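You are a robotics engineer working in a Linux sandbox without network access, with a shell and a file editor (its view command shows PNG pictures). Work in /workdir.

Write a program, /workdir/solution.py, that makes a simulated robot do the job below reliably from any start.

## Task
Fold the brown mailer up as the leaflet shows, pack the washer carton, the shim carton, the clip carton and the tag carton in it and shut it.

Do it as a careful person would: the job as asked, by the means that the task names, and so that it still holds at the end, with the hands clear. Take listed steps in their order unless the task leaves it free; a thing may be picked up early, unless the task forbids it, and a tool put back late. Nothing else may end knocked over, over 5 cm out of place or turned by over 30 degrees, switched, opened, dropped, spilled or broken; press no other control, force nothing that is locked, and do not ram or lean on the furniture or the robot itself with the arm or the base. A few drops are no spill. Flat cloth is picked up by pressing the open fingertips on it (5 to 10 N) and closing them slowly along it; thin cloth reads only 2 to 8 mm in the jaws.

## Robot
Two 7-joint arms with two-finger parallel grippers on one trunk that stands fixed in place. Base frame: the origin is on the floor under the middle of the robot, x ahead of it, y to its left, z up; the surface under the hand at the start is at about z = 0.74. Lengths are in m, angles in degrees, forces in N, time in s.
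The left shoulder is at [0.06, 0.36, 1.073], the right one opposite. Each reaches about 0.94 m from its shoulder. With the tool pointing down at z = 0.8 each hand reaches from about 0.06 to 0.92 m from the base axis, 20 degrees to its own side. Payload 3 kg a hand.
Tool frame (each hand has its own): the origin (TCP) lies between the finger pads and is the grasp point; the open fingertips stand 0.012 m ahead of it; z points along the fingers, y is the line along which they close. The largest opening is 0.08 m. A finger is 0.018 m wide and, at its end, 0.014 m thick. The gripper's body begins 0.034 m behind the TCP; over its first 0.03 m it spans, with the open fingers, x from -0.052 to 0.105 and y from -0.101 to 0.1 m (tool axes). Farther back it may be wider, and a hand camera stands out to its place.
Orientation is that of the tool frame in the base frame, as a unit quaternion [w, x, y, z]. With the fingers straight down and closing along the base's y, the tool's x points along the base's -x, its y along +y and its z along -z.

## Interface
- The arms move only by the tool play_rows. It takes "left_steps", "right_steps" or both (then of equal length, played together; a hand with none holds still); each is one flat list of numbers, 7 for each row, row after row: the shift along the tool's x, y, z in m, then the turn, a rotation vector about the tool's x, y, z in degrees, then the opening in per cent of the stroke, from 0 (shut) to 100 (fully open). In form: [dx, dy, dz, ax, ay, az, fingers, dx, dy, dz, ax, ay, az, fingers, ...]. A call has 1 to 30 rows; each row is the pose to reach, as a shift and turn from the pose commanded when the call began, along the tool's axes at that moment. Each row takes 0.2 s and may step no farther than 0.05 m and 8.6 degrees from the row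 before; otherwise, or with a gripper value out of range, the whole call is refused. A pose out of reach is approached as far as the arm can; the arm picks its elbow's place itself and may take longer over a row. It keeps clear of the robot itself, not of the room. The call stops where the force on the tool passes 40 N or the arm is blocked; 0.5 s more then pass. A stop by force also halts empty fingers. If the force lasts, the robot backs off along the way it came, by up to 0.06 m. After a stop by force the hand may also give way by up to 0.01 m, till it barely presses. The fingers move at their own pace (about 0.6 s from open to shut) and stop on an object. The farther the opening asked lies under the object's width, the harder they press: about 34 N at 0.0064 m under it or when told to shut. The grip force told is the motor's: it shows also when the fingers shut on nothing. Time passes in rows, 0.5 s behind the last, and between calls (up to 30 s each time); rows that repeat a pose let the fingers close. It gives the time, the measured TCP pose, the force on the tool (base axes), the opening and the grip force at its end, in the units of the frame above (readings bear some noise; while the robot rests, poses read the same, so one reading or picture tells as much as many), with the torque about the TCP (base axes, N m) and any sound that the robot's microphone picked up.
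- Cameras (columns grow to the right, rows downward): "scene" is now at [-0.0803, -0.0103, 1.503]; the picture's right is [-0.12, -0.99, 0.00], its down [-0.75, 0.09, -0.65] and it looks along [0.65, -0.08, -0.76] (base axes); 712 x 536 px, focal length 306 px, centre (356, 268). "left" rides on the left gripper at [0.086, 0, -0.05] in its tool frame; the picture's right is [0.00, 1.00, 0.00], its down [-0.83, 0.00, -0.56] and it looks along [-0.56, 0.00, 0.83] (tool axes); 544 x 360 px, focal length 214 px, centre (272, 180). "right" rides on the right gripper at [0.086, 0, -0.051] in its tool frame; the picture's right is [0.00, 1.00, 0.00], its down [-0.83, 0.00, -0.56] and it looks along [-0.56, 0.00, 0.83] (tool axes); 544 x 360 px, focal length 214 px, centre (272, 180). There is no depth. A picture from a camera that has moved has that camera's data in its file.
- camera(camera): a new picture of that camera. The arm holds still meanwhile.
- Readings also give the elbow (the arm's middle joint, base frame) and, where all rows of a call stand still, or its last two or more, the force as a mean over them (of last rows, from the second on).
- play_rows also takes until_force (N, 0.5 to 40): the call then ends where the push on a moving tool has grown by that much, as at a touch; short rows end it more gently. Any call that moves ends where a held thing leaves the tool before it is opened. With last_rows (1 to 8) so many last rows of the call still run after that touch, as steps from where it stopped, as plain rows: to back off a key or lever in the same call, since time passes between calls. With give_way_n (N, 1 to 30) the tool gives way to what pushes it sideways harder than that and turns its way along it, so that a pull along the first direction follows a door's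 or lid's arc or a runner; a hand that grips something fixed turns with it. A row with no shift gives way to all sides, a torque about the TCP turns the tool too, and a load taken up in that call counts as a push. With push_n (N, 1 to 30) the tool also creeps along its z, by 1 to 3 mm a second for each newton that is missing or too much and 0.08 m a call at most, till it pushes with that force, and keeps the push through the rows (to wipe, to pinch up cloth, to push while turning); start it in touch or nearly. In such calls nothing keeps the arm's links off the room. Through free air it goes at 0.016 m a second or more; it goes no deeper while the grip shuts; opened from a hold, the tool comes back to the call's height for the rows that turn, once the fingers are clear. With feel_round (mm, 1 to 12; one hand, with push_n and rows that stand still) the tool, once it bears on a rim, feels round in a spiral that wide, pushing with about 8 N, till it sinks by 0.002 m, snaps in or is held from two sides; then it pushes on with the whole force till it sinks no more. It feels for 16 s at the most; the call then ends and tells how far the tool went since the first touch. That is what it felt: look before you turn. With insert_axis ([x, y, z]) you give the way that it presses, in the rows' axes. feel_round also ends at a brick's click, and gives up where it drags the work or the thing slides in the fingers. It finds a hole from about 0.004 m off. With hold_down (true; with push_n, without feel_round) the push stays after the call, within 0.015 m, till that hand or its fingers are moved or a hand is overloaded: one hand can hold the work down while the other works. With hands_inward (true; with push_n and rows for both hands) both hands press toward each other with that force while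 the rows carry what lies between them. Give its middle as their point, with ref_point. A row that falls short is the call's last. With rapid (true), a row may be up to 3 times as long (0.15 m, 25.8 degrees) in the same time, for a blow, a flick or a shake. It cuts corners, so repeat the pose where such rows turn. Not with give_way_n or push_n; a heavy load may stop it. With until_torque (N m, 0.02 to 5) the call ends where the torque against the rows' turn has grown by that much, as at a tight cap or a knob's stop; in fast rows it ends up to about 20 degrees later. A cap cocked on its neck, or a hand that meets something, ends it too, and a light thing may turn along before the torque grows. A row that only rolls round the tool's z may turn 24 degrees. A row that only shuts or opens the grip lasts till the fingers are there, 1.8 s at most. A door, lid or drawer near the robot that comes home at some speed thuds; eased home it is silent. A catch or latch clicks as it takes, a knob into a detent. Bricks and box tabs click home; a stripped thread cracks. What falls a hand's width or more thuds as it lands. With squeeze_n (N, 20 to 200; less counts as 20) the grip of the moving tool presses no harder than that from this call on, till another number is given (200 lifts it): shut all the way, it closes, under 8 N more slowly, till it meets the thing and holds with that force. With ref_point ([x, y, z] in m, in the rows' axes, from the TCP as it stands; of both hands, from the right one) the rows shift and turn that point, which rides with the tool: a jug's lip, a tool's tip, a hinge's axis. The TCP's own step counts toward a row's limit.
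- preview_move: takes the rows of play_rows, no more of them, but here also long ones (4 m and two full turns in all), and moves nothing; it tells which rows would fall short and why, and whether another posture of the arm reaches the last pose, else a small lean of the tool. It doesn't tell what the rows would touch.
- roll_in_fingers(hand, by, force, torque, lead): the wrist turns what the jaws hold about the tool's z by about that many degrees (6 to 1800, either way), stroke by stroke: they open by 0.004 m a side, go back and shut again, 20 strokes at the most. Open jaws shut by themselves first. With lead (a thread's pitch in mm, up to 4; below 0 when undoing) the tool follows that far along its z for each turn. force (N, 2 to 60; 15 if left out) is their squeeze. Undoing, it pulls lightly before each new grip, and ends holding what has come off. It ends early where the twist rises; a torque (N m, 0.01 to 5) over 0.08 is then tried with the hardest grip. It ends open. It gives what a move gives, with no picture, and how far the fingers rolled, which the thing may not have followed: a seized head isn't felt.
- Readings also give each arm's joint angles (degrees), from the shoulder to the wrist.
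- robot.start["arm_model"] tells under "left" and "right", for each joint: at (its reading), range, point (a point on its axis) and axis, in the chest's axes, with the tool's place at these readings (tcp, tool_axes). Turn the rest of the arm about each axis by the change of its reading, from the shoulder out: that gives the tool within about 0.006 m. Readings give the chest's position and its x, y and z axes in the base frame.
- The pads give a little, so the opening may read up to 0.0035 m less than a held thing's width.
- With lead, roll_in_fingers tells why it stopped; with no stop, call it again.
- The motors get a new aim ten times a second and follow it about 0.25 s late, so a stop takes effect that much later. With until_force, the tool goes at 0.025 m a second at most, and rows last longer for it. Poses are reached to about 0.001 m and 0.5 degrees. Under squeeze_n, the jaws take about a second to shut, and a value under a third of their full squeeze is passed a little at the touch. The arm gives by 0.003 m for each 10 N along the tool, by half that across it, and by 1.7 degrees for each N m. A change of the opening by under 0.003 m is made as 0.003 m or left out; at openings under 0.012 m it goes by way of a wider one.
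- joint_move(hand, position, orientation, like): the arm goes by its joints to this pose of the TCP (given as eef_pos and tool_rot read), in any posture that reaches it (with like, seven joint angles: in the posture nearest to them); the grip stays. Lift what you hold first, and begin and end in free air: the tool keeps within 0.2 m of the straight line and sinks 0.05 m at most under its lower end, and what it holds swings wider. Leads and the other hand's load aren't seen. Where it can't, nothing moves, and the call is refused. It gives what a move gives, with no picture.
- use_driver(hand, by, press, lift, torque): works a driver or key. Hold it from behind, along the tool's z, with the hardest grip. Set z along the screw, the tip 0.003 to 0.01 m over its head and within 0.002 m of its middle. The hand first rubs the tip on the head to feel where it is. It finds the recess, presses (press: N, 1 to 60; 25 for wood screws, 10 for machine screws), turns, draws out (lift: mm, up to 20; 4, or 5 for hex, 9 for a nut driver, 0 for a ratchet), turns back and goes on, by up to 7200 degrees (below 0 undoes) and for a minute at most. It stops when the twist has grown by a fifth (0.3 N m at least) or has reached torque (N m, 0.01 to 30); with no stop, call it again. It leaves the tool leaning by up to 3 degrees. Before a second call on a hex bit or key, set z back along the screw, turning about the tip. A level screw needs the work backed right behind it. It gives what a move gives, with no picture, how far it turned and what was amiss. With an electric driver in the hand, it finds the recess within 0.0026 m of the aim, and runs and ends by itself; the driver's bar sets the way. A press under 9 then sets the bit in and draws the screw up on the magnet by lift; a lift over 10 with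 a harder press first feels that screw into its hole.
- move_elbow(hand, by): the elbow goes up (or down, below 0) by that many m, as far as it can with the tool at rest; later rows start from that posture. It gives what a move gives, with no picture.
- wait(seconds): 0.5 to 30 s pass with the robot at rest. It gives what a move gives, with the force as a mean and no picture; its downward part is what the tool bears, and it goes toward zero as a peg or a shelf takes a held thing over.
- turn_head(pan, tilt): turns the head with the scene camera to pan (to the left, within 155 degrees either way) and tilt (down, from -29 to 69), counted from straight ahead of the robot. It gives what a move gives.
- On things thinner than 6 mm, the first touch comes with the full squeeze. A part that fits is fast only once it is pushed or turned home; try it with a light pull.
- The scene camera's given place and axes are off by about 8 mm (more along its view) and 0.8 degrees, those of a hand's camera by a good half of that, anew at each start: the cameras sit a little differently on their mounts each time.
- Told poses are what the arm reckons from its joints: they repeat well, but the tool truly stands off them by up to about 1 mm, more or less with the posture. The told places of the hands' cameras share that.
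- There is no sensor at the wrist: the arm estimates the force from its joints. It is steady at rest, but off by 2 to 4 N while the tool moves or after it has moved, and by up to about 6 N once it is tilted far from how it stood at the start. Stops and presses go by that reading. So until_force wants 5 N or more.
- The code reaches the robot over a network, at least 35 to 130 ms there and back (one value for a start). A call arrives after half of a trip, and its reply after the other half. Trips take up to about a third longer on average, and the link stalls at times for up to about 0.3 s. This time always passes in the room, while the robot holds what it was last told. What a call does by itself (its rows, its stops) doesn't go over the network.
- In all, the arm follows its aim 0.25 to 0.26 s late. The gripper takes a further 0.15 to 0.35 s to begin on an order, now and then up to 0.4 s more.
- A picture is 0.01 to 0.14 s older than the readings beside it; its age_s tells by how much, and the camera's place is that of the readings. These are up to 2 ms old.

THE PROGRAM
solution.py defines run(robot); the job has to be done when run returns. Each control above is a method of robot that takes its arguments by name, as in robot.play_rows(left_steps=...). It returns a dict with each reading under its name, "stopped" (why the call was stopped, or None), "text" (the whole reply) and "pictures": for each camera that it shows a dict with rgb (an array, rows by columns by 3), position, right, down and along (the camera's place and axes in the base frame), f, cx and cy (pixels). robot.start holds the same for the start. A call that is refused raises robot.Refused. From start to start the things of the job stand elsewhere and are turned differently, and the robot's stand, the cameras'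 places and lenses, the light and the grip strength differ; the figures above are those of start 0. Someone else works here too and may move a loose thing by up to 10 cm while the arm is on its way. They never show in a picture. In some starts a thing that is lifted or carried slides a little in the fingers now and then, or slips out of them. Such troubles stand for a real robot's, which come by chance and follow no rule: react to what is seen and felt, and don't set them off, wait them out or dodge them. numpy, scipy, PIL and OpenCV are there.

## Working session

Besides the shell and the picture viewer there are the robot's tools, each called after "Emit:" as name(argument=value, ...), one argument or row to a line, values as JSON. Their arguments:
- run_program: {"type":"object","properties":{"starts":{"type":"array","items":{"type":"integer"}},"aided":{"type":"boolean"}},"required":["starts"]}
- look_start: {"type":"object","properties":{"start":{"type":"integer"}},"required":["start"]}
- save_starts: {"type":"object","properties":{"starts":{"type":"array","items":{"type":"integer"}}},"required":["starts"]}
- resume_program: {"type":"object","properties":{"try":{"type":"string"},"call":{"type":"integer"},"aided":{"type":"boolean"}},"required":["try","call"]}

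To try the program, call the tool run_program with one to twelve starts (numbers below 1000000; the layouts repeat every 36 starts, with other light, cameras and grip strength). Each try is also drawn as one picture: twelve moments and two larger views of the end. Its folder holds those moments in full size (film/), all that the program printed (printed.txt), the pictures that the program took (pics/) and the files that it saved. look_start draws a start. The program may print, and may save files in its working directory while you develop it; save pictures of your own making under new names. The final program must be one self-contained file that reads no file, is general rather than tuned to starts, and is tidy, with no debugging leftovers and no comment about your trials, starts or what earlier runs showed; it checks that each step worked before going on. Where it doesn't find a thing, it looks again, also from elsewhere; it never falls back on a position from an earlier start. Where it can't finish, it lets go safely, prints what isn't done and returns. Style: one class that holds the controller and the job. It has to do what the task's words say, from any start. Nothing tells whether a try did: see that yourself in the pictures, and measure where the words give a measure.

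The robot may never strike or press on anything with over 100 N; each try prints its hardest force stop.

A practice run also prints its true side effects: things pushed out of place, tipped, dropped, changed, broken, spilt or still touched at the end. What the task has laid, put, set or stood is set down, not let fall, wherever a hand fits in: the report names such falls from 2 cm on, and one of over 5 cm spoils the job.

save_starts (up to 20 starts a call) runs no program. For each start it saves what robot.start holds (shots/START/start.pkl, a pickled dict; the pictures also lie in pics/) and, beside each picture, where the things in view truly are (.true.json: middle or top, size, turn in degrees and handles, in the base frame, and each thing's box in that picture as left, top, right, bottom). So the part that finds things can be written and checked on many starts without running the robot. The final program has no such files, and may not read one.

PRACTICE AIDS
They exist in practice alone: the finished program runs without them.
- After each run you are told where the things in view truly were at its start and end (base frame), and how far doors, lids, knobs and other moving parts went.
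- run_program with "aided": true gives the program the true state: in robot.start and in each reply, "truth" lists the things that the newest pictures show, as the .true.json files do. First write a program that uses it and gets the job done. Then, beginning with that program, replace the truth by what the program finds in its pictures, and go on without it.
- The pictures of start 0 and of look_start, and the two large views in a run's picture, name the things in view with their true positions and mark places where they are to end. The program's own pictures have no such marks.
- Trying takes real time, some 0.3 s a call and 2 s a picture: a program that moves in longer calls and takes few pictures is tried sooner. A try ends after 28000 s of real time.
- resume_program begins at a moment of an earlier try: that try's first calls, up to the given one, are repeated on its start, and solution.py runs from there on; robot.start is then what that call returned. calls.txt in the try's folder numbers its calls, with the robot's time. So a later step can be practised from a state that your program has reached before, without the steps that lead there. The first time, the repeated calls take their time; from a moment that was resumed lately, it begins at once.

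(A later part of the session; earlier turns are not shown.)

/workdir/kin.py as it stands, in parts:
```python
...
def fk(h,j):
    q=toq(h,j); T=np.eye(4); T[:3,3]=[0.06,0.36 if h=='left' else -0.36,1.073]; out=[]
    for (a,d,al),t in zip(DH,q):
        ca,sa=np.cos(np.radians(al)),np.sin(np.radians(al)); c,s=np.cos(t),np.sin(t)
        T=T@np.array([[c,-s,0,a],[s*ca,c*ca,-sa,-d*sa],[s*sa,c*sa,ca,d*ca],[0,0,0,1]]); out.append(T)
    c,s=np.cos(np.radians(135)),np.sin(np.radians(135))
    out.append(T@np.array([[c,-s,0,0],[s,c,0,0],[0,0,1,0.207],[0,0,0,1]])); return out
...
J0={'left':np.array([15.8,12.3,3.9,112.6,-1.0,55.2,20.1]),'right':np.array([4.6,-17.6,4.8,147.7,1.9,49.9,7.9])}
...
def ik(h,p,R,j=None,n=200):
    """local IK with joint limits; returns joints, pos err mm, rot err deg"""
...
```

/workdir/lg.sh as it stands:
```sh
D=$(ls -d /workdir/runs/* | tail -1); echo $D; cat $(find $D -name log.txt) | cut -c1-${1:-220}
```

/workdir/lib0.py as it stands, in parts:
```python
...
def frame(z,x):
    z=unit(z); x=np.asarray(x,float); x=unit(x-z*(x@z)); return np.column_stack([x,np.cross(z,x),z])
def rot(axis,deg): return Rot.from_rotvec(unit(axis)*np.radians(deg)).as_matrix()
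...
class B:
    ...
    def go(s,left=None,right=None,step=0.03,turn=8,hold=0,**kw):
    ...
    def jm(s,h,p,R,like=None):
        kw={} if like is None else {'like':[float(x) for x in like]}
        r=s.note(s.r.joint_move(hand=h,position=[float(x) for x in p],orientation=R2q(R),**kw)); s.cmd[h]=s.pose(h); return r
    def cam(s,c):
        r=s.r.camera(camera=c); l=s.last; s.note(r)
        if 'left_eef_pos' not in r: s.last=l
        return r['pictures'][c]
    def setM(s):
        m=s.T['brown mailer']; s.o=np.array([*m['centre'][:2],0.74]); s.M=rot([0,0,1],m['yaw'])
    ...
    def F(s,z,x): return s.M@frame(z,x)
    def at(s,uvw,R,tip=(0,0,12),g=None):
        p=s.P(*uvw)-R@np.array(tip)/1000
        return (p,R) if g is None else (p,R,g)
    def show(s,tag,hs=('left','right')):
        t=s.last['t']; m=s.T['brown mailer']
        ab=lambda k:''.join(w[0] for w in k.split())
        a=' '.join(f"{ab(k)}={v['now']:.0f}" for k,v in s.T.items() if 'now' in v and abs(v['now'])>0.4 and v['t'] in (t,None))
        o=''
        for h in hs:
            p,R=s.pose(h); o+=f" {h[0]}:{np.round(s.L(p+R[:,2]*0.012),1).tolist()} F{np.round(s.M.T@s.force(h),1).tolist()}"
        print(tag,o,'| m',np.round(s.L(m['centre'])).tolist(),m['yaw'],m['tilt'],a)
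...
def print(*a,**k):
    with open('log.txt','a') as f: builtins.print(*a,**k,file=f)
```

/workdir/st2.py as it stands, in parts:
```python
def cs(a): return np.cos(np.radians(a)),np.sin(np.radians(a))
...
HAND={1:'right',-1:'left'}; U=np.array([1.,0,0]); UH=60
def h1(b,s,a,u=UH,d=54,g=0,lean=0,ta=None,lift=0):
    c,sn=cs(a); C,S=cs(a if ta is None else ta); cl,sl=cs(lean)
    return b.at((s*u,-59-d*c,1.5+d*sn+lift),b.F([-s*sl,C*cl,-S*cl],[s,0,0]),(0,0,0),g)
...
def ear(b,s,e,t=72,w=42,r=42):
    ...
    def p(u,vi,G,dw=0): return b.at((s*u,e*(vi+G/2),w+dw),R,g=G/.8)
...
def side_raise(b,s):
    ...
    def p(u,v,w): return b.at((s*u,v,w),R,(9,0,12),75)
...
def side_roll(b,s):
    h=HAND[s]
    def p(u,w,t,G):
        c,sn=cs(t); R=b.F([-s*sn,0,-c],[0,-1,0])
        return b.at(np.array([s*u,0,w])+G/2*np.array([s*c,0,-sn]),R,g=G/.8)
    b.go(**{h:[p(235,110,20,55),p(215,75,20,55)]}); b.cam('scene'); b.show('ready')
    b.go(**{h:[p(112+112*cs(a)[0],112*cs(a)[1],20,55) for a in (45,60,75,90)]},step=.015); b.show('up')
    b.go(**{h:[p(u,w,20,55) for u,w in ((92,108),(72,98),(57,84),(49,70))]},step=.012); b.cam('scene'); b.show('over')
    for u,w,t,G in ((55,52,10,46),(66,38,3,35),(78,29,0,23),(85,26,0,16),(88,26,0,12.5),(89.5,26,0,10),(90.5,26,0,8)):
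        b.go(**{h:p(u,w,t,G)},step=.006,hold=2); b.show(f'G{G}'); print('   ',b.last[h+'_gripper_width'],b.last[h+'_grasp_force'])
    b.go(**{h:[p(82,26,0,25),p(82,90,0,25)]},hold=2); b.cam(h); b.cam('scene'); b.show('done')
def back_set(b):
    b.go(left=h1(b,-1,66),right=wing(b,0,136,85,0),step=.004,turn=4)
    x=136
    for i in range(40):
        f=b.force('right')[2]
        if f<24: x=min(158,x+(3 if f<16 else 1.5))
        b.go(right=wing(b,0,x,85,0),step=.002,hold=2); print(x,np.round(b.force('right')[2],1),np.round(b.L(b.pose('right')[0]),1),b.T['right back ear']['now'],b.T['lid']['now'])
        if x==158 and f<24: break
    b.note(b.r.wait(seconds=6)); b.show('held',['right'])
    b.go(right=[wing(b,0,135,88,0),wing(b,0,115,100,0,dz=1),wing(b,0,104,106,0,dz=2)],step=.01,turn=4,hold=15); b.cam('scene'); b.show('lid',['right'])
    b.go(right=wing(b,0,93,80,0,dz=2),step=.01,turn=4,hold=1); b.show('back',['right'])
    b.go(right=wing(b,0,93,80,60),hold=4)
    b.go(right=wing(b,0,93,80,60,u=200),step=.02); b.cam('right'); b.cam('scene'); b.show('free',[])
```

```bash
cd /workdir
python3 - <<'E'
s=open('st2.py').read()
a=s.index("    for u,w,t,G in ((55,52"); e=s.index("def back_set")
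s=s[:a]+"""    for u,w,t,G in ((55,52,10,46),(66,38,3,35),(78,30,0,23),(85,28,0,16),(88,26,0,12.5),(88,22,0,12.5),(88,19,0,12.5),(88,17,0,12.5),(88,15,0,12.5),(88,13,0,12.5),(90,13,0,8.5)):
        b.go(**{h:p(u,w,t,G)},step=.005,hold=2); b.show(f'w{w} G{G}',[h]); print('   ',b.last[h+'_gripper_width'],b.last[h+'_grasp_force'])
    b.go(**{h:[p(82,16,0,25)]},hold=3); b.go(**{h:[p(82,100,0,25)]},hold=2); b.cam(h); b.cam('scene'); b.show('done')
"""+s[e:]
open('st2.py','w').write(s)
E
cat > e23.py <<'E'
def main(b):
    b.cam('scene'); b.setM(); b.o=np.array([.443,0,.74]); b.M=rot([0,0,1],-90); b.show('start')
    side_raise(b,1); side_roll(b,1)
E
cat lib0.py st2.py e23.py > solution.py; tail -1 runs/036_start0/calls.txt
```

```text
103 164.0 s camera
```

Emit:
resume_program(
  try="036_start0",
  call=103,
  aided=true,
)

```text
start 0: the program ran to its end; ended at 195 s after 21 calls; force stops 1, the hardest at 42 N; side effects: mailer front is still touched; mailer right side is still touched; mailer right inner is still touched; picture: runs/037_start0/film.png
truly, at the start (base frame, m): brown mailer middle [0.487, -0.1, 0.741], turned -85.0 degrees; washer carton middle [0.525, 0.219, 0.749], turned -28.0 degrees; brown mailer inside top [0.491, -0.099, 0.743], turned -85.0 degrees; shim carton middle [0.692, 0.153, 0.749], turned -98.0 degrees; clip carton middle [0.646, -0.391, 0.749], turned -133.0 degrees; tag carton middle [0.691, -0.298, 0.749], turned -19.0 degrees; brown mailer right inner wall middle [0.505, -0.298, 0.741], turned to 0.0 degrees (shut 90.0, open 0.0); brown mailer right wall top middle [0.502, -0.264, 0.741], turned to 0.0 degrees (shut 90.0, open 0.0); brown mailer right outer wall middle [0.499, -0.229, 0.741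], turned to -0.0 degrees (shut 90.0, open 0.0); brown mailer right front ear middle [0.409, -0.228, 0.741], turned to -0.0 degrees (shut 90.0, open 0.0); brown mailer left lid wing middle [0.657, 0.026, 0.741], turned to 0.0 degrees (shut 90.0, open 0.0); brown mailer right back ear middle [0.587, -0.212, 0.741], turned to 0.0 degrees (shut 90.0, open 0.0); brown mailer left back ear middle [0.565, 0.029, 0.741], turned to 0.0 degrees (shut 90.0, open 0.0); knurled nut middle [0.488, -0.465, 0.749], turned -90.0 degrees; brown mailer left inner wall middle [0.469, 0.099, 0.741], turned to 0.0 degrees (shut 90.0, open 0.0); brown mailer left wall top middle [0.472, 0.065, 0.741], turned to 0.0 degrees (shut 90.0, open 0.0)
truly, at the end (base frame, m): brown mailer middle [0.443, 0.0, 0.742], turned -90.0 degrees; brown mailer inside top [0.447, 0.0, 0.743], turned -90.0 degrees; clip carton middle [0.646, -0.391, 0.749], turned -133.0 degrees; tag carton middle [0.691, -0.298, 0.749], turned -19.0 degrees; brown mailer right inner wall middle [0.443, -0.084, 0.775], turned to 78.8 degrees (shut 90.0, open 0.0); brown mailer right outer wall middle [0.444, -0.098, 0.773], turned to 89.1 degrees (shut 90.0, open 0.0); brown mailer right wall top middle [0.444, -0.095, 0.805], turned to 86.6 degrees (shut 90.0, open 0.0); brown mailer right back ear middle [0.477, -0.095, 0.773], turned to 89.5 degrees (shut 90.0, open 0.0); brown mailer right front ear middle [0.411, -0.095, 0.772], turned to 89.5 degrees (shut 90.0, open 0.0); brown mailer front wall middle [0.384, 0.0, 0.773], turned to 89.8 degrees (shut 90.0, open 0.0); brown mailer left front ear middle [0.384, 0.121, 0.772], turned to 0.0 degrees (shut 90.0, open 0.0); brown mailer left outer wall middle [0.443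, 0.13, 0.742], turned to 0.4 degrees (shut 90.0, open 0.0); brown mailer back wall middle [0.503, 0.001, 0.773], turned to 87.8 degrees (shut 90.0, open 0.0); brown mailer lid middle [0.531, 0.001, 0.855], turned to -25.4 degrees (shut 90.0, open 0.0); brown mailer left back ear middle [0.517, 0.117, 0.771], turned to -33.1 degrees (shut 90.0, open 0.0); brown mailer left inner wall middle [0.443, 0.199, 0.742], turned to -0.0 degrees (shut 90.0, open 0.0)
truly, parts that move: brown mailer right inner wall turns from 90 (shut) to 0 (open) degrees: 0 at the start, 0 to 78.8 on the way, 78.8 at the end; brown mailer right wall top turns from 90 (shut) to 0 (open) degrees: 0 at the start, 0 to 99.5 on the way, 86.6 at the end; brown mailer right outer wall turns from 90 (shut) to 0 (open) degrees: -0 at the start, -0 to 90.4 on the way, 89.1 at the end; brown mailer right front ear turns from 90 (shut) to 0 (open) degrees: -0 at the start, -0 to 158 on the way, 89.5 at the end; brown mailer left lid wing turns from 90 (shut) to 0 (open) degrees: 0 at the start, 0 to 0.6 on the way, 0.6 at the end; brown mailer right back ear turns from 90 (shut) to 0 (open) degrees: 0 at the start, -73.7 to 159 on the way, 89.5 at the end; brown mailer left back ear turns from 90 (shut) to 0 (open) degrees: 0 at the start, -40.4 to 0 on the way, -33.1 at the end; brown mailer left inner wall turns from 90 (shut) to 0 (open) degrees: 0 at the start, 0 to 0 on the way, -0 at the end
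```

```bash
cd /workdir && sh lg.sh 200
```

```text
/workdir/runs/037_start0
start  l:[-59.4, -59.9, 44.2] F[0.6, 1.7, 2.1] r:[169.1, -50.4, 66.7] F[-0.8, 0.6, 0.5] | m [0.0, 0.0, 2.0] -89.0 1 fw=88 rwt=1 rfe=93 rbe=87 bw=89
under  l:[-62.5, -59.7, 72.9] F[-3.0, 0.6, 0.2] r:[220.0, -80.1, 9.9] F[4.2, 0.5, -0.5] | m [-4.0, -2.0, 17.0] -90.0 13 fw=77 rwt=1 riw=0 rfe=93 row=2 rbe=87 bw=89 lbe=-37
35  l:[-60.1, -59.2, 43.5] F[1.5, -0.4, 2.9] r:[197.2, -75.3, 58.6] F[1.5, -0.0, -0.7] | m [-1.0, 0.0, 2.0] -90.0 0 fw=90 rwt=9 riw=8 rfe=93 row=27 low=1 rbe=87 bw=88 lbe=-33
88  l:[-60.2, -59.1, 43.4] F[2.2, -0.3, 3.0] r:[107.8, -66.4, 108.2] F[0.5, 0.1, 2.1] | m [-1.0, 0.0, 2.0] -90.0 0 fw=90 rwt=7 riw=6 rfe=93 row=83 low=0 rbe=89 bw=88
off  l:[-60.1, -59.2, 43.4] F[1.2, 1.3, 3.3] r:[235.7, -67.2, 103.6] F[-1.0, -0.7, 2.7] | m [-1.0, 0.0, 2.0] -90.0 0 fw=90 rwt=1 riw=1 rfe=93 low=0 bw=88 lbe=-33
ready  l:[-60.1, -59.1, 43.5] F[2.4, 0.4, 2.9] r:[240.2, -0.7, 65.5] F[-1.0, 2.0, 0.7] | m [-1.0, 0.0, 2.0] -90.0 0 fw=90 rwt=1 riw=1 rfe=93 row=41 low=0 rbe=87 bw=88 lbe=-33
up  l:[-60.1, -59.1, 43.5] F[1.1, 1.3, 2.7] r:[138.5, 0.1, 102.5] F[2.0, 1.1, 1.2] | m [-1.0, 0.0, 2.0] -90.0 0 fw=90 rwt=4 riw=3 rfe=93 row=87 low=0 rbe=89 bw=88 lbe=-33 rlw=1
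over  l:[-60.2, -59.2, 43.2] F[-0.5, 1.7, 2.3] r:[74.6, -0.5, 61.6] F[1.0, 0.5, 2.0] | m [-1.0, 0.0, 2.0] -90.0 0 fw=90 rwt=74 riw=11 rfe=93 row=90 low=0 rbe=90 bw=88 rlw=1 l=-25
w52 G46  r:[77.8, -0.2, 48.8] F[-0.4, 1.2, 3.0] | m [-1.0, 0.0, 2.0] -90.0 0 fw=90 rwt=98 riw=10 rfe=93 row=90 low=0 rbe=90 bw=88 rlw=1
    0.0456 0.3
w38 G35  r:[82.0, 0.7, 38.9] F[-1.3, -0.5, 5.0] | m [-1.0, 0.0, 2.0] -90.0 0 fw=90 rwt=100 riw=34 rfe=92 row=90 rbe=90 bw=88 rlw=1
    0.0349 0.6
w30 G23  r:[88.5, 0.2, 31.1] F[-1.7, -0.4, 3.6] | m [0.0, 0.0, 2.0] -90.0 0 fw=90 rwt=99 riw=59 rfe=91 row=90 rbe=90 bw=88 rlw=1
    0.0232 0.9
w28 G16  r:[91.2, 0.1, 31.2] F[-3.3, 0.7, 7.0] | m [0.0, 0.0, 1.0] -90.0 0 fw=90 rwt=96 riw=66 rfe=90 row=89 rbe=90 bw=88 rlw=1
    0.0198 18.6
w26 G12.5  r:[91.5, 0.6, 31.3] F[-4.6, -5.1, 16.5] | m [0.0, 0.0, 1.0] -90.0 0 fw=90 rwt=92 riw=71 rfe=90 row=89 rbe=90 bw=88 rlw=1
    0.0188 31.1
w22 G12.5  r:[91.4, 0.5, 31.1] F[-3.5, -5.6, 24.0] | m [0.0, 0.0, 1.0] -90.0 0 fw=90 rwt=92 riw=72 rfe=90 row=89 rbe=90 bw=88 rlw=1
    0.0186 30.6
w19 G12.5  r:[91.5, 0.5, 31.1] F[-1.8, -7.6, 31.8] | m [0.0, 0.0, 1.0] -90.0 0 fw=90 rwt=91 riw=72 rfe=90 row=89 rbe=90 bw=88 rlw=1
    0.0185 30.0
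w17 G12.5  r:[91.3, 0.6, 31.1] F[-0.3, -9.4, 37.3] | m [0.0, 0.0, 1.0] -90.0 0 fw=90 rwt=90 riw=74 rfe=90 row=89 rbe=90 bw=88 rlw=1
    0.0183 29.6
   note: {'stopped in row 2 (right hand)': 'the force on the tool passed its limit at 42 N (the readings are from after the stop); the commanded pose is now the measured one'}
ABORT  l:[-59.7, -58.9, 43.2] F[0.1, 2.2, 0.7] r:[91.2, 0.6, 31.6] F[1.7, 1.1, 3.8] | m [0.0, 0.0, 2.0] -90.0 0 fw=90 rwt=87 riw=79 rfe=90 row=89 rbe=89 bw=88 rlw=1
```

```bash
cd /workdir
tail -12 runs/037_start0/calls.txt | tr '\n' ';'; cat > e26.py <<'E'
def main(b):
    b.o=np.array([.443,0,.74]); b.M=rot([0,0,1],-90); b.cam('scene'); s=1; h='right'
    def p(u,w,t,G,g=None):
        c,sn=cs(t); R=b.F([-s*sn,0,-c],[0,-1,0])
        return b.at(np.array([s*u,0,w])+G/2*np.array([s*c,0,-sn]),R,g=(G if g is None else g)/.8)
    for u,w,t,G,g in ((64,24,0,37,37),(74,24,0,27,27),(82,25,0,18,0),(85,27,0,15,0),(87,29,0,13,0),(89,30,0,11,0),(89,27,0,11,0),(89,24,0,11,12),(89,19,0,11,12),(89,16,0,11,12),(89,14,0,11,12),(89,14,0,11,0)):
        b.go(**{h:p(u,w,t,G,g)},step=.004,hold=4); b.show(f'w{w} G{G}',[h]); print('   ',b.last[h+'_gripper_width'],b.last[h+'_grasp_force'])
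    b.go(**{h:[p(82,18,0,25)]},hold=3); b.go(**{h:[p(82,100,0,25)]},hold=2); b.cam(h); b.cam('scene'); b.show('done')
E
cat lib0.py st2.py e26.py > solution.py
```

```text
113 183.6 s play_rows;114 183.7 s camera;115 185.2 s play_rows;116 186.8 s play_rows;117 188.1 s play_rows;118 189.8 s play_rows;119 190.9 s play_rows;120 192.1 s play_rows;121 193.2 s play_rows;122 194.4 s play_rows;123 195.3 s play_rows;124 195.3 s camera;
```

Emit:
resume_program(
  try="037_start0",
  call=116,
  aided=true,
)

```text
start 0: the program ran to its end; ended at 210 s after 17 calls; force stops 0; side effects: mailer front is still touched; picture: runs/038_start0/film.png
truly, at the start (base frame, m): brown mailer middle [0.487, -0.1, 0.741], turned -85.0 degrees; washer carton middle [0.525, 0.219, 0.749], turned -28.0 degrees; brown mailer inside top [0.491, -0.099, 0.743], turned -85.0 degrees; shim carton middle [0.692, 0.153, 0.749], turned -98.0 degrees; clip carton middle [0.646, -0.391, 0.749], turned -133.0 degrees; tag carton middle [0.691, -0.298, 0.749], turned -19.0 degrees; brown mailer right inner wall middle [0.505, -0.298, 0.741], turned to 0.0 degrees (shut 90.0, open 0.0); brown mailer right wall top middle [0.502, -0.264, 0.741], turned to 0.0 degrees (shut 90.0, open 0.0); brown mailer right outer wall middle [0.499, -0.229, 0.741], turned to -0.0 degrees (shut 90.0, open 0.0); brown mailer right front ear middle [0.409, -0.228, 0.741], turned to -0.0 degrees (shut 90.0, open 0.0); brown mailer left lid wing middle [0.657, 0.026, 0.741], turned to 0.0 degrees (shut 90.0, open 0.0); brown mailer right back ear middle [0.587, -0.212, 0.741], turned to 0.0 degrees (shut 90.0, open 0.0); brown mailer left back ear middle [0.565, 0.029, 0.741], turned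 to 0.0 degrees (shut 90.0, open 0.0); knurled nut middle [0.488, -0.465, 0.749], turned -90.0 degrees; brown mailer left inner wall middle [0.469, 0.099, 0.741], turned to 0.0 degrees (shut 90.0, open 0.0); brown mailer left wall top middle [0.472, 0.065, 0.741], turned to 0.0 degrees (shut 90.0, open 0.0)
truly, at the end (base frame, m): brown mailer middle [0.443, 0.0, 0.742], turned -90.0 degrees; washer carton middle [0.532, 0.224, 0.749], turned -38.0 degrees; brown mailer inside top [0.447, 0.0, 0.743], turned -90.0 degrees; clip carton middle [0.646, -0.391, 0.749], turned -133.0 degrees; tag carton middle [0.691, -0.298, 0.749], turned -19.0 degrees; brown mailer right wall top middle [0.443, -0.095, 0.805], turned to 89.9 degrees (shut 90.0, open 0.0); brown mailer front wall middle [0.384, 0.0, 0.773], turned to 89.8 degrees (shut 90.0, open 0.0); brown mailer left front ear middle [0.384, 0.121, 0.772], turned to 0.0 degrees (shut 90.0, open 0.0); brown mailer right inner wall middle [0.443, -0.091, 0.774], turned to 89.5 degrees (shut 90.0, open 0.0); brown mailer right outer wall middle [0.443, -0.098, 0.773], turned to 89.6 degrees (shut 90.0, open 0.0); brown mailer right front ear middle [0.41, -0.095, 0.772], turned to 89.5 degrees (shut 90.0, open 0.0); brown mailer right back ear middle [0.477, -0.095, 0.773], turned to 89.5 degrees (shut 90.0, open 0.0); brown mailer right lid wing middle [0.531, -0.11, 0.856], turned to 1.3 degrees (shut 90.0, open 0.0); brown mailer left outer wall middle [0.443, 0.13, 0.742], turned to 0.4 degrees (shut 90.0, open 0.0); brown mailer lid middle [0.531, 0.001, 0.856], turned to -25.2 degrees (shut 90.0, open 0.0); brown mailer left wall top middle [0.443, 0.165, 0.742], turned to 0.0 degrees (shut 90.0, open 0.0)
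truly, parts that move: brown mailer right inner wall turns from 90 (shut) to 0 (open) degrees: 0 at the start, 0 to 109.4 on the way, 89.5 at the end; brown mailer right wall top turns from 90 (shut) to 0 (open) degrees: 0 at the start, 0 to 99.5 on the way, 89.9 at the end; brown mailer right outer wall turns from 90 (shut) to 0 (open) degrees: -0 at the start, -0 to 90.4 on the way, 89.6 at the end; brown mailer right front ear turns from 90 (shut) to 0 (open) degrees: -0 at the start, -0 to 92.8 on the way, 89.5 at the end; brown mailer left lid wing turns from 90 (shut) to 0 (open) degrees: 0 at the start, 0 to 0 on the way, 0 at the end; brown mailer right back ear turns from 90 (shut) to 0 (open) degrees: 0 at the start, 0 to 90.1 on the way, 89.5 at the end; brown mailer left back ear turns from 90 (shut) to 0 (open) degrees: 0 at the start, -40.4 to 0 on the way, -33.1 at the end; brown mailer left inner wall turns from 90 (shut) to 0 (open) degrees: 0 at the start, 0 to 0 on the way, -0 at the end
```

```bash
cd /workdir && sh lg.sh 200
```

```text
/workdir/runs/038_start0
w24 G37  r:[83.4, -0.4, 22.7] F[-2.1, 0.4, 2.6] | m [-1.0, 0.0, 2.0] -90.0 0 rwt=99 riw=49 row=90 rfe=91 rbe=90 fw=90 bw=88 rlw=1
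    0.0381 0.7
w24 G27  r:[88.2, -1.0, 22.2] F[-4.6, -0.2, 0.5] | m [0.0, 0.0, 2.0] -90.0 0 rwt=99 riw=60 row=90 rfe=90 rbe=90 fw=90 bw=88 rlw=1
    0.0274 1.4
w25 G18  r:[93.6, -0.2, 24.2] F[2.6, -0.3, 3.7] | m [-2.0, 0.0, 2.0] -90.0 0 rwt=71 riw=109 row=90 rfe=90 rbe=90 fw=90 bw=87 low=0 rlw=1
    0.0092 33.7
w27 G15  r:[94.5, -0.9, 24.8] F[2.3, 1.3, -1.8] | m [-1.0, -1.0, 2.0] -90.0 0 rwt=71 riw=109 row=90 rfe=90 rbe=90 fw=90 bw=87 low=0 rlw=1
    0.0092 33.8
w29 G13  r:[95.2, -0.7, 26.2] F[2.0, 0.8, -1.1] | m [0.0, 0.0, 3.0] -90.0 0 rwt=71 riw=109 row=90 rfe=90 rbe=90 fw=90 bw=87 low=0 rlw=1
    0.0092 33.6
w30 G11  r:[95.7, -0.4, 27.3] F[0.3, -0.1, -2.9] | m [1.0, -0.0, 3.0] -90.0 1 rwt=71 riw=109 row=90 rfe=90 rbe=90 fw=90 bw=87 low=0 rlw=1
    0.0092 34.3
w27 G11  r:[95.5, -0.4, 25.2] F[-1.4, 1.8, -0.1] | m [0.0, 0.0, 2.0] -90.0 0 rwt=71 riw=109 row=90 rfe=90 rbe=90 fw=90 bw=87 low=0 rlw=1
    0.0092 34.7
w24 G11  r:[95.4, -0.5, 22.4] F[0.2, 0.4, 1.2] | m [0.0, 0.0, 2.0] -90.0 0 rwt=77 riw=102 row=90 rfe=90 rbe=90 fw=90 bw=87 low=0 rlw=1
    0.0122 0.0
   note: {'heard': 'click, click'}
w19 G11  r:[94.8, -0.2, 20.3] F[-0.4, -0.3, 9.9] | m [0.0, 0.0, 2.0] -90.0 0 rwt=81 riw=98 row=90 rfe=90 rbe=90 fw=90 bw=88 low=0 rlw=1
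    0.0122 0.0
w16 G11  r:[94.1, 0.1, 19.8] F[-1.0, -2.7, 15.4] | m [0.0, 0.0, 2.0] -90.0 0 rwt=86 riw=94 row=90 rfe=90 rbe=90 fw=90 bw=88 low=0 rlw=1
    0.0122 0.0
w14 G11  r:[94.0, 0.2, 19.4] F[-0.6, 0.8, 18.2] | m [0.0, 0.0, 2.0] -90.0 0 rwt=90 riw=91 row=90 rfe=90 rbe=90 fw=90 bw=88 low=0 rlw=1
    0.0122 0.0
w14 G11  r:[95.3, -0.1, 19.4] F[0.2, -2.8, 19.6] | m [0.0, 0.0, 2.0] -90.0 0 rwt=91 riw=89 row=90 rfe=90 rbe=90 fw=90 bw=88 rlw=1
    0.0093 34.4
done  l:[-59.5, -59.1, 43.4] F[-0.5, 3.3, 2.4] r:[95.3, -0.6, 98.2] F[0.9, -0.0, 0.7] | m [0.0, 0.0, 2.0] -90.0 0 rwt=90 riw=90 row=90 rfe=90 rbe=90 fw=90 rlw=1 l=-25
```

```bash
cd /workdir
python3 - <<'E'
s=open('st2.py').read()
a=s.index("    for u,w,t,G in ((55,52"); e=s.index("def back_set")
s=s[:a]+"""    b.go(**{h:[p(55,52,10,46),p(62,38,3,39),p(64,24,0,37),p(74,24,0,27)]},step=.006,hold=2)
    R=b.F([0,0,-1],[0,-1,0]); q=lambda w,G,u=94.5:b.at((s*u,0,w),R,g=G/.8)
    b.go(**{h:q(25,0,93)},step=.004,hold=6); b.show('shut',[h]); print('   ',b.last[h+'_gripper_width'])
    b.go(**{h:q(25,12)},hold=3); b.go(**{h:q(13,12)},step=.002,hold=3); b.show('press',[h])
    b.go(**{h:q(24,25)},hold=3); b.go(**{h:q(100,25)},hold=2); b.cam(h); b.cam('scene'); b.show('done')
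def swap(b):
    b.go(right=[h1(b,1,90,u=110,d=130,g=40),h1(b,1,90,u=68,d=110,g=40),h1(b,1,90,u=68,g=40)],step=.02); b.show('both')
    b.go(right=h1(b,1,90,u=68),hold=5); b.show('pinch')
    b.go(left=h1(b,-1,90,g=12),hold=4); b.show('l12')
    b.go(left=h1(b,-1,90,g=35),hold=4); b.show('l35')
    b.go(left=[h1(b,-1,90,d=110,g=35),h1(b,-1,90,u=170,d=150,g=35)],step=.02); b.show('away')
"""+s[e:]
s=s.replace("def h1(b,s,a,u=UH,d=54,g=0,lean=0,ta=None,lift=0):\n","def h1(b,s,a,u=None,d=54,g=0,lean=0,ta=None,lift=0):\n    u=u or {-1:60,1:68}[s]\n")
open('st2.py','w').write(s)
E
cat > e27.py <<'E'
def main(b):
    b.o=np.array([.443,0,.74]); b.M=rot([0,0,1],-90); b.cam('scene')
    swap(b); ear(b,-1,1); ear(b,-1,-1); side_raise(b,-1); side_roll(b,-1)
E
cat lib0.py st2.py e27.py > solution.py; tail -1 runs/038_start0/calls.txt
```

```text
133 210.1 s camera
```

Emit:
resume_program(
  try="038_start0",
  call=133,
  aided=true,
)

```text
start 0: the program ran to its end; ended at 228 s after 8 calls; force stops 0; side effects: mailer front is still touched; picture: runs/039_start0/film.png
truly, at the start (base frame, m): brown mailer middle [0.487, -0.1, 0.741], turned -85.0 degrees; washer carton middle [0.525, 0.219, 0.749], turned -28.0 degrees; brown mailer inside top [0.491, -0.099, 0.743], turned -85.0 degrees; shim carton middle [0.692, 0.153, 0.749], turned -98.0 degrees; clip carton middle [0.646, -0.391, 0.749], turned -133.0 degrees; tag carton middle [0.691, -0.298, 0.749], turned -19.0 degrees; brown mailer right inner wall middle [0.505, -0.298, 0.741], turned to 0.0 degrees (shut 90.0, open 0.0); brown mailer right wall top middle [0.502, -0.264, 0.741], turned to 0.0 degrees (shut 90.0, open 0.0); brown mailer right outer wall middle [0.499, -0.229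, 0.741], turned to -0.0 degrees (shut 90.0, open 0.0); brown mailer right front ear middle [0.409, -0.228, 0.741], turned to -0.0 degrees (shut 90.0, open 0.0); brown mailer left lid wing middle [0.657, 0.026, 0.741], turned to 0.0 degrees (shut 90.0, open 0.0); brown mailer right back ear middle [0.587, -0.212, 0.741], turned to 0.0 degrees (shut 90.0, open 0.0); brown mailer left back ear middle [0.565, 0.029, 0.741], turned to 0.0 degrees (shut 90.0, open 0.0); knurled nut middle [0.488, -0.465, 0.749], turned -90.0 degrees; brown mailer left inner wall middle [0.469, 0.099, 0.741], turned to 0.0 degrees (shut 90.0, open 0.0); brown mailer left wall top middle [0.472, 0.065, 0.741], turned to 0.0 degrees (shut 90.0, open 0.0)
truly, at the end (base frame, m): brown mailer middle [0.443, 0.0, 0.742], turned -90.0 degrees; washer carton middle [0.532, 0.224, 0.749], turned -39.0 degrees; brown mailer inside top [0.447, 0.0, 0.743], turned -90.0 degrees; shim carton middle [0.692, 0.153, 0.749], turned -98.0 degrees; clip carton middle [0.646, -0.391, 0.749], turned -133.0 degrees; brown mailer right front ear middle [0.411, -0.095, 0.772], turned to 89.5 degrees (shut 90.0, open 0.0); brown mailer right wall top middle [0.444, -0.095, 0.805], turned to 84.1 degrees (shut 90.0, open 0.0); brown mailer right inner wall middle [0.443, -0.091, 0.774], turned to 95.2 degrees (shut 90.0, open 0.0); brown mailer right outer wall middle [0.443, -0.099, 0.773], turned to 89.6 degrees (shut 90.0, open 0.0); brown mailer front wall middle [0.384, 0.0, 0.773], turned to 89.8 degrees (shut 90.0, open 0.0); brown mailer left lid wing middle [0.531, 0.11, 0.856], turned to 0.6 degrees (shut 90.0, open 0.0); brown mailer right back ear middle [0.477, -0.095, 0.773], turned to 89.5 degrees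 (shut 90.0, open 0.0); brown mailer left back ear middle [0.518, 0.117, 0.771], turned to -33.1 degrees (shut 90.0, open 0.0); brown mailer back wall middle [0.503, 0.0, 0.773], turned to 88.0 degrees (shut 90.0, open 0.0); brown mailer left inner wall middle [0.443, 0.199, 0.742], turned to -0.0 degrees (shut 90.0, open 0.0); brown mailer left wall top middle [0.443, 0.165, 0.742], turned to 0.0 degrees (shut 90.0, open 0.0)
truly, parts that move: brown mailer right inner wall turns from 90 (shut) to 0 (open) degrees: 0 at the start, 0 to 109.4 on the way, 95.2 at the end; brown mailer right wall top turns from 90 (shut) to 0 (open) degrees: 0 at the start, 0 to 99.5 on the way, 84.1 at the end; brown mailer right outer wall turns from 90 (shut) to 0 (open) degrees: -0 at the start, -0 to 90.4 on the way, 89.6 at the end; brown mailer right front ear turns from 90 (shut) to 0 (open) degrees: -0 at the start, -0 to 91.9 on the way, 89.5 at the end; brown mailer left lid wing turns from 90 (shut) to 0 (open) degrees: 0 at the start, 0 to 0.6 on the way, 0.6 at the end; brown mailer right back ear turns from 90 (shut) to 0 (open) degrees: 0 at the start, 0 to 90 on the way, 89.5 at the end; brown mailer left back ear turns from 90 (shut) to 0 (open) degrees: 0 at the start, -33.1 to 0 on the way, -33.1 at the end; brown mailer left inner wall turns from 90 (shut) to 0 (open) degrees: 0 at the start, 0 to 0 on the way, -0 at the end
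```

```bash
cd /workdir && sh lg.sh 210
```

```text
/workdir/runs/039_start0
both  l:[-59.9, -59.1, 43.5] F[1.7, 1.7, 2.4] r:[67.6, -58.8, 43.7] F[0.4, 2.1, 1.2] | m [0.0, 0.0, 2.0] -90.0 0 rwt=84 fw=90 riw=95 row=90 rfe=90 rbe=90 rlw=1 low=0 l=-25 bw=88 lbe=-33
pinch  l:[-59.9, -59.0, 43.5] F[1.3, 2.2, 1.9] r:[67.6, -58.8, 43.3] F[0.6, 0.3, 1.7] | m [0.0, 0.0, 2.0] -90.0 0 rwt=84 fw=90 riw=95 row=90 rfe=90 rbe=90 rlw=1 low=0 l=-25 bw=88 lbe=-33
l12  l:[-59.9, -59.0, 43.5] F[1.7, 1.5, 2.2] r:[67.6, -58.7, 43.2] F[-0.1, 0.9, 1.4] | m [0.0, 0.0, 2.0] -90.0 0 rwt=84 fw=90 riw=95 row=90 rfe=90 rbe=90 rlw=1 l=-25 bw=88 lbe=-33
l35  l:[-59.9, -59.0, 43.5] F[1.4, 1.3, 2.3] r:[67.6, -58.7, 43.2] F[-0.2, 0.9, 1.2] | m [0.0, 0.0, 2.0] -90.0 0 rwt=84 fw=90 riw=95 row=90 rfe=90 rbe=90 rlw=1 l=-25 bw=88 lbe=-33
away  l:[-169.2, -59.5, 139.3] F[2.8, 0.6, -0.1] r:[67.7, -58.7, 43.2] F[0.7, 1.2, 2.0] | m [0.0, 0.0, 2.0] -90.0 0 rwt=84 fw=90 riw=95 row=90 rfe=90 rbe=90 rlw=1 l=-25 bw=88 llw=1
   note: {'left hand OOR': 'row 21 (row 21: joint 5, 6 at its end (1 is at the shoulder); short by 0.005 m and 3.0 degrees)', 'the left forearm leant on something, up to 34 N': ''
ABORT  l:[-173.3, 123.9, 88.9] F[2.4, -0.9, 1.5] r:[67.9, -58.9, 43.3] F[-0.6, 1.6, -0.3] | m [0.0, 0.0, 2.0] -90.0 0 rwt=84 fw=90 riw=95 row=90 rfe=90 rbe=90 l=-25 bw=88 lbe=-33 llw=1
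```

```bash
cd /workdir
cat > t4.py <<'E'
from kin import *
exec(open('lib0.py').read().split('class Abort')[0])
def cs(a): return np.cos(np.radians(a)),np.sin(np.radians(a))
M=rot([0,0,1],-90)
def path(h,j,p1,R1,n=12):
    T=fk(h,j)[-1]; p0,R0=T[:3,3],T[:3,:3]
    for t in np.linspace(0,1,n)[1:]:
        j,a,b=ik(h,p0+(p1-p0)*t,R0@Rot.from_rotvec(Rot.from_matrix(R0.T@R1).as_rotvec()*t).as_matrix(),j)
    return j,a,b
for x in (.44,.54):
    j=J0['right']; o=np.array([x,0,.74])
    for name,q,z,xx in (('earB',(175,144,82),[-.95,0,-.31],[0,0,1]),('earB2',(81,52,46),[-.95,0,-.31],[0,0,1]),('earF',(137,-124,46),[-.95,0,-.31],[0,0,1]),('hook',(228,-81,17),[-.77,0,-.64],[0,0,1]),('hook2',(115,-66,115),[-.77,0,-.64],[0,0,1]),('roll',(245,0,80),[-.34,0,-.94],[0,-1,0]),('roll2',(95,0,32),[0,0,-1],[0,-1,0]),('hold',(68,-59,55),[0,0,-1],[1,0,0])):
        j,a,b=path('right',j,o+M@np.array(q)/1000,M@frame(z,xx)); F=fk('right',j)
        print(x,name,np.round(j).astype(int),round(a,1),round(b,1),'wrist',np.round(F[5][:3,3],2),'elb',np.round(F[3][:3,3],2))
E
python3 t4.py 2>/dev/null; grep -v "^ *$" runs/039_start0/printed.txt | head; tail -9 runs/039_start0/calls.txt
```

```text
0.44 earB [ -1  36   2 119  83  72  25] 0.0 0.0 wrist [ 0.55 -0.35  0.96] elb [ 0.31 -0.36  1.28]
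0.44 earB2 [ 13  35   2 131  99  68  15] 0.0 0.0 wrist [ 0.47 -0.25  0.93] elb [ 0.3  -0.3   1.28]
0.44 earF [ 12  26   0 158 103  73  -4] 0.0 0.0 wrist [ 0.32 -0.31  0.93] elb [ 0.27 -0.32  1.32]
0.44 hook [  7  22  -1 156  93  51   4] 0.0 0.0 wrist [ 0.35 -0.33  0.96] elb [ 0.25 -0.34  1.34]
0.44 hook2 [ 24   4   2 157  99  44  25] 0.0 0.0 wrist [ 0.34 -0.22  1.05] elb [ 0.15 -0.32  1.38]
0.44 roll [ 17   9   0 153  59  22 -39] 0.0 0.0 wrist [ 0.37 -0.26  1.03] elb [ 0.18 -0.32  1.37]
0.44 roll2 [ 48  24 -10 142  16  15  23] 0.0 0.0 wrist [ 0.36 -0.13  0.98] elb [ 0.21 -0.22  1.33]
0.44 hold [ 35  17   6 149  -6  15 -43] 0.0 0.0 wrist [ 0.32 -0.13  1.  ] elb [ 0.19 -0.26  1.35]
0.54 earB [-2 48  3 98 79 73 36] 0.0 0.0 wrist [ 0.63 -0.35  0.95] elb [ 0.35 -0.36  1.23]
0.54 earB2 [ 11  44   1 113  93  68  25] 0.0 0.0 wrist [ 0.56 -0.25  0.93] elb [ 0.33 -0.31  1.25]
0.54 earF [  9  30   0 144  97  71   6] 0.0 0.0 wrist [ 0.41 -0.31  0.93] elb [ 0.29 -0.32  1.31]
0.54 hook [  6  28  -1 141  85  51  15] 0.0 0.0 wrist [ 0.44 -0.33  0.95] elb [ 0.28 -0.34  1.31]
0.54 hook2 [ 19  14   1 142  88  46  33] 0.0 0.0 wrist [ 0.43 -0.23  1.04] elb [ 0.21 -0.31  1.36]
0.54 roll [ 12  19   0 137  46  28 -30] 0.0 0.0 wrist [ 0.46 -0.27  1.03] elb [ 0.24 -0.32  1.35]
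0.54 roll2 [ 37  32  -7 126  10  23  22] 0.0 0.0 wrist [ 0.46 -0.13  0.98] elb [ 0.25 -0.23  1.3 ]
0.54 hold [ 28  24   6 134  -7  22 -50] 0.0 0.0 wrist [ 0.41 -0.12  1.  ] elb [ 0.24 -0.26  1.33]
133 210.1 s camera
134 210.2 s camera
135 214.3 s play_rows
136 216.4 s play_rows
137 218.0 s play_rows
138 220.0 s play_rows
139 222.3 s play_rows
140 228.1 s play_rows
141 228.1 s camera
```

View /workdir/runs/039_start0/film.png

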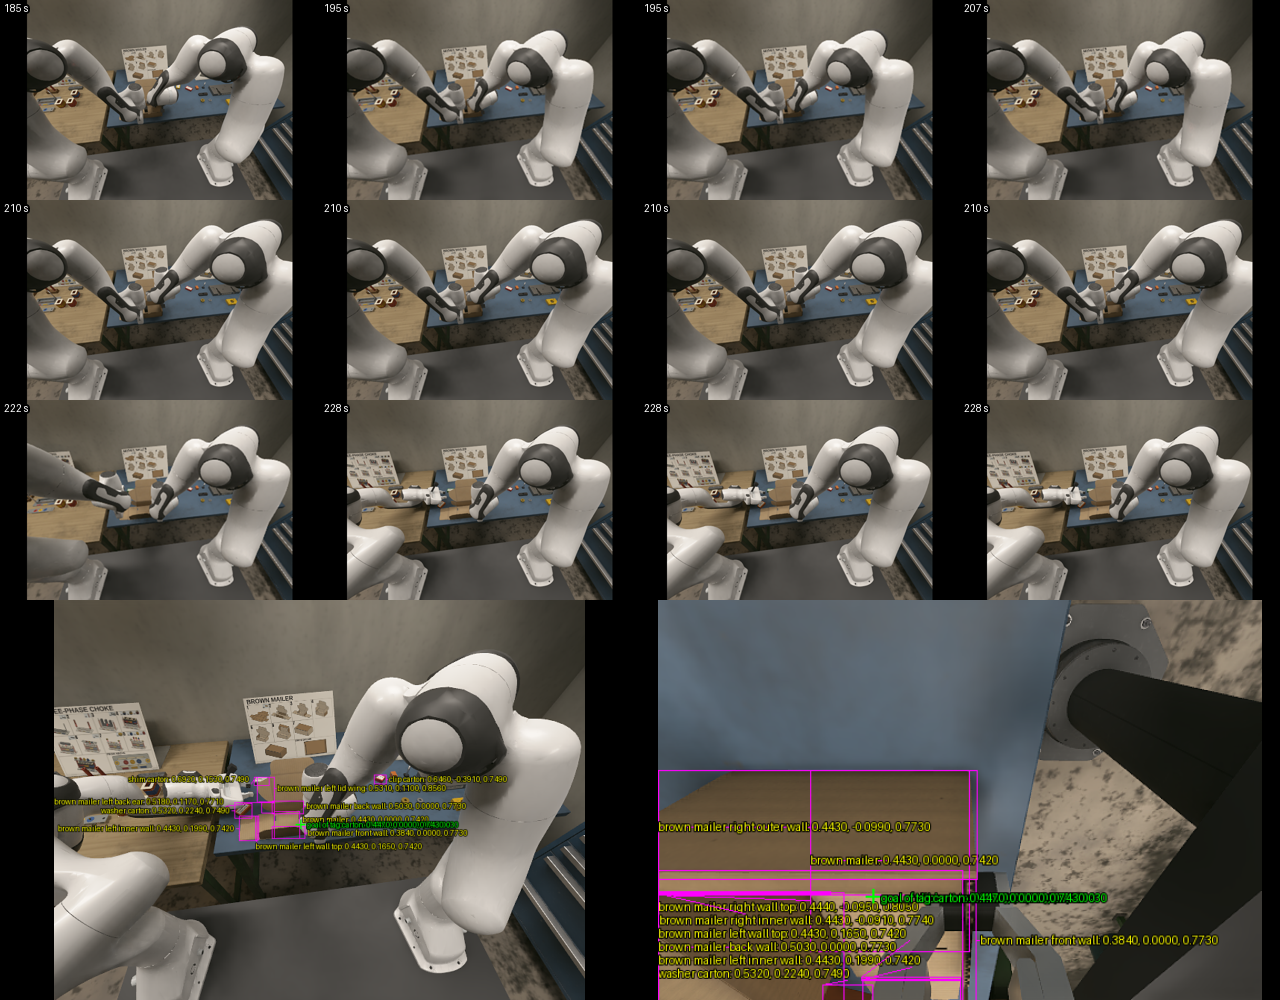

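```bash
cd /workdir && cat > e27.py <<'E'
def main(b):
    b.o=np.array([.443,0,.74]); b.M=rot([0,0,1],-90); b.cam('scene'); print(b.last['left_joint angles'])
    p,R=b.at((-210,60,170),b.F([.95,0,-.31],[0,0,1]))
    b.jm('left',p,R,like=[0,25,2,125,85,70,22]); print(b.last['left_joint angles'])
    ear(b,-1,1); print(b.last['left_joint angles']); ear(b,-1,-1); print(b.last['left_joint angles']); side_raise(b,-1); print(b.last['left_joint angles']); side_roll(b,-1); print(b.last['left_joint angles'])
E
cat lib0.py st2.py e27.py > solution.py
```

```text
(no output)
```

Emit:
resume_program(
  try="039_start0",
  call=139,
  aided=true,
)

```text
start 0: the program ran to its end; ended at 293 s after 36 calls; force stops 0; side effects: mailer front is still touched; picture: runs/040_start0/film.png
truly, at the start (base frame, m): brown mailer middle [0.487, -0.1, 0.741], turned -85.0 degrees; washer carton middle [0.525, 0.219, 0.749], turned -28.0 degrees; brown mailer inside top [0.491, -0.099, 0.743], turned -85.0 degrees; shim carton middle [0.692, 0.153, 0.749], turned -98.0 degrees; clip carton middle [0.646, -0.391, 0.749], turned -133.0 degrees; tag carton middle [0.691, -0.298, 0.749], turned -19.0 degrees; brown mailer right inner wall middle [0.505, -0.298, 0.741], turned to 0.0 degrees (shut 90.0, open 0.0); brown mailer right wall top middle [0.502, -0.264, 0.741], turned to 0.0 degrees (shut 90.0, open 0.0); brown mailer right outer wall middle [0.499, -0.229, 0.741], turned to -0.0 degrees (shut 90.0, open 0.0); brown mailer right front ear middle [0.409, -0.228, 0.741], turned to -0.0 degrees (shut 90.0, open 0.0); brown mailer left lid wing middle [0.657, 0.026, 0.741], turned to 0.0 degrees (shut 90.0, open 0.0); brown mailer right back ear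 middle [0.587, -0.212, 0.741], turned to 0.0 degrees (shut 90.0, open 0.0); brown mailer left back ear middle [0.565, 0.029, 0.741], turned to 0.0 degrees (shut 90.0, open 0.0); knurled nut middle [0.488, -0.465, 0.749], turned -90.0 degrees; brown mailer left inner wall middle [0.469, 0.099, 0.741], turned to 0.0 degrees (shut 90.0, open 0.0); brown mailer left wall top middle [0.472, 0.065, 0.741], turned to 0.0 degrees (shut 90.0, open 0.0)
truly, at the end (base frame, m): brown mailer middle [0.444, -0.001, 0.742], turned -90.0 degrees; washer carton middle [0.507, 0.253, 0.749], turned -56.0 degrees; brown mailer inside top [0.448, -0.001, 0.743], turned -90.0 degrees; shim carton middle [0.692, 0.153, 0.749], turned -98.0 degrees; clip carton middle [0.646, -0.391, 0.749], turned -133.0 degrees; brown mailer left wall top middle [0.444, 0.095, 0.805], turned to 88.9 degrees (shut 90.0, open 0.0); brown mailer right wall top middle [0.443, -0.096, 0.805], turned to 84.1 degrees (shut 90.0, open 0.0); brown mailer right inner wall middle [0.443, -0.092, 0.774], turned to 95.2 degrees (shut 90.0, open 0.0); brown mailer right outer wall middle [0.443, -0.099, 0.773], turned to 89.6 degrees (shut 90.0, open 0.0); brown mailer front wall middle [0.385, 0.0, 0.773], turned to 89.8 degrees (shut 90.0, open 0.0); brown mailer left inner wall middle [0.444, 0.091, 0.774], turned to 90.4 degrees (shut 90.0, open 0.0); brown mailer left outer wall middle [0.444, 0.098, 0.773], turned to 89.6 degrees (shut 90.0, open 0.0); brown mailer left front ear middle [0.412, 0.095, 0.772], turned to 89.5 degrees (shut 90.0, open 0.0); brown mailer left back ear middle [0.477, 0.094, 0.772], turned to 89.5 degrees (shut 90.0, open 0.0); brown mailer left lid wing middle [0.529, 0.109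, 0.857], turned to 0.6 degrees (shut 90.0, open 0.0); brown mailer lid middle [0.528, -0.001, 0.856], turned to -25.4 degrees (shut 90.0, open 0.0)
truly, parts that move: brown mailer right inner wall turns from 90 (shut) to 0 (open) degrees: 0 at the start, 0 to 95.2 on the way, 95.2 at the end; brown mailer right wall top turns from 90 (shut) to 0 (open) degrees: 0 at the start, 0 to 84.1 on the way, 84.1 at the end; brown mailer right outer wall turns from 90 (shut) to 0 (open) degrees: -0 at the start, -0 to 89.6 on the way, 89.6 at the end; brown mailer right front ear turns from 90 (shut) to 0 (open) degrees: -0 at the start, -0 to 89.5 on the way, 89.5 at the end; brown mailer left lid wing turns from 90 (shut) to 0 (open) degrees: 0 at the start, 0 to 0.6 on the way, 0.6 at the end; brown mailer right back ear turns from 90 (shut) to 0 (open) degrees: 0 at the start, 0 to 89.5 on the way, 89.5 at the end; brown mailer left back ear turns from 90 (shut) to 0 (open) degrees: 0 at the start, -33.1 to 153.5 on the way, 89.5 at the end; brown mailer left inner wall turns from 90 (shut) to 0 (open) degrees: 0 at the start, 0 to 110.5 on the way, 90.4 at the end
```

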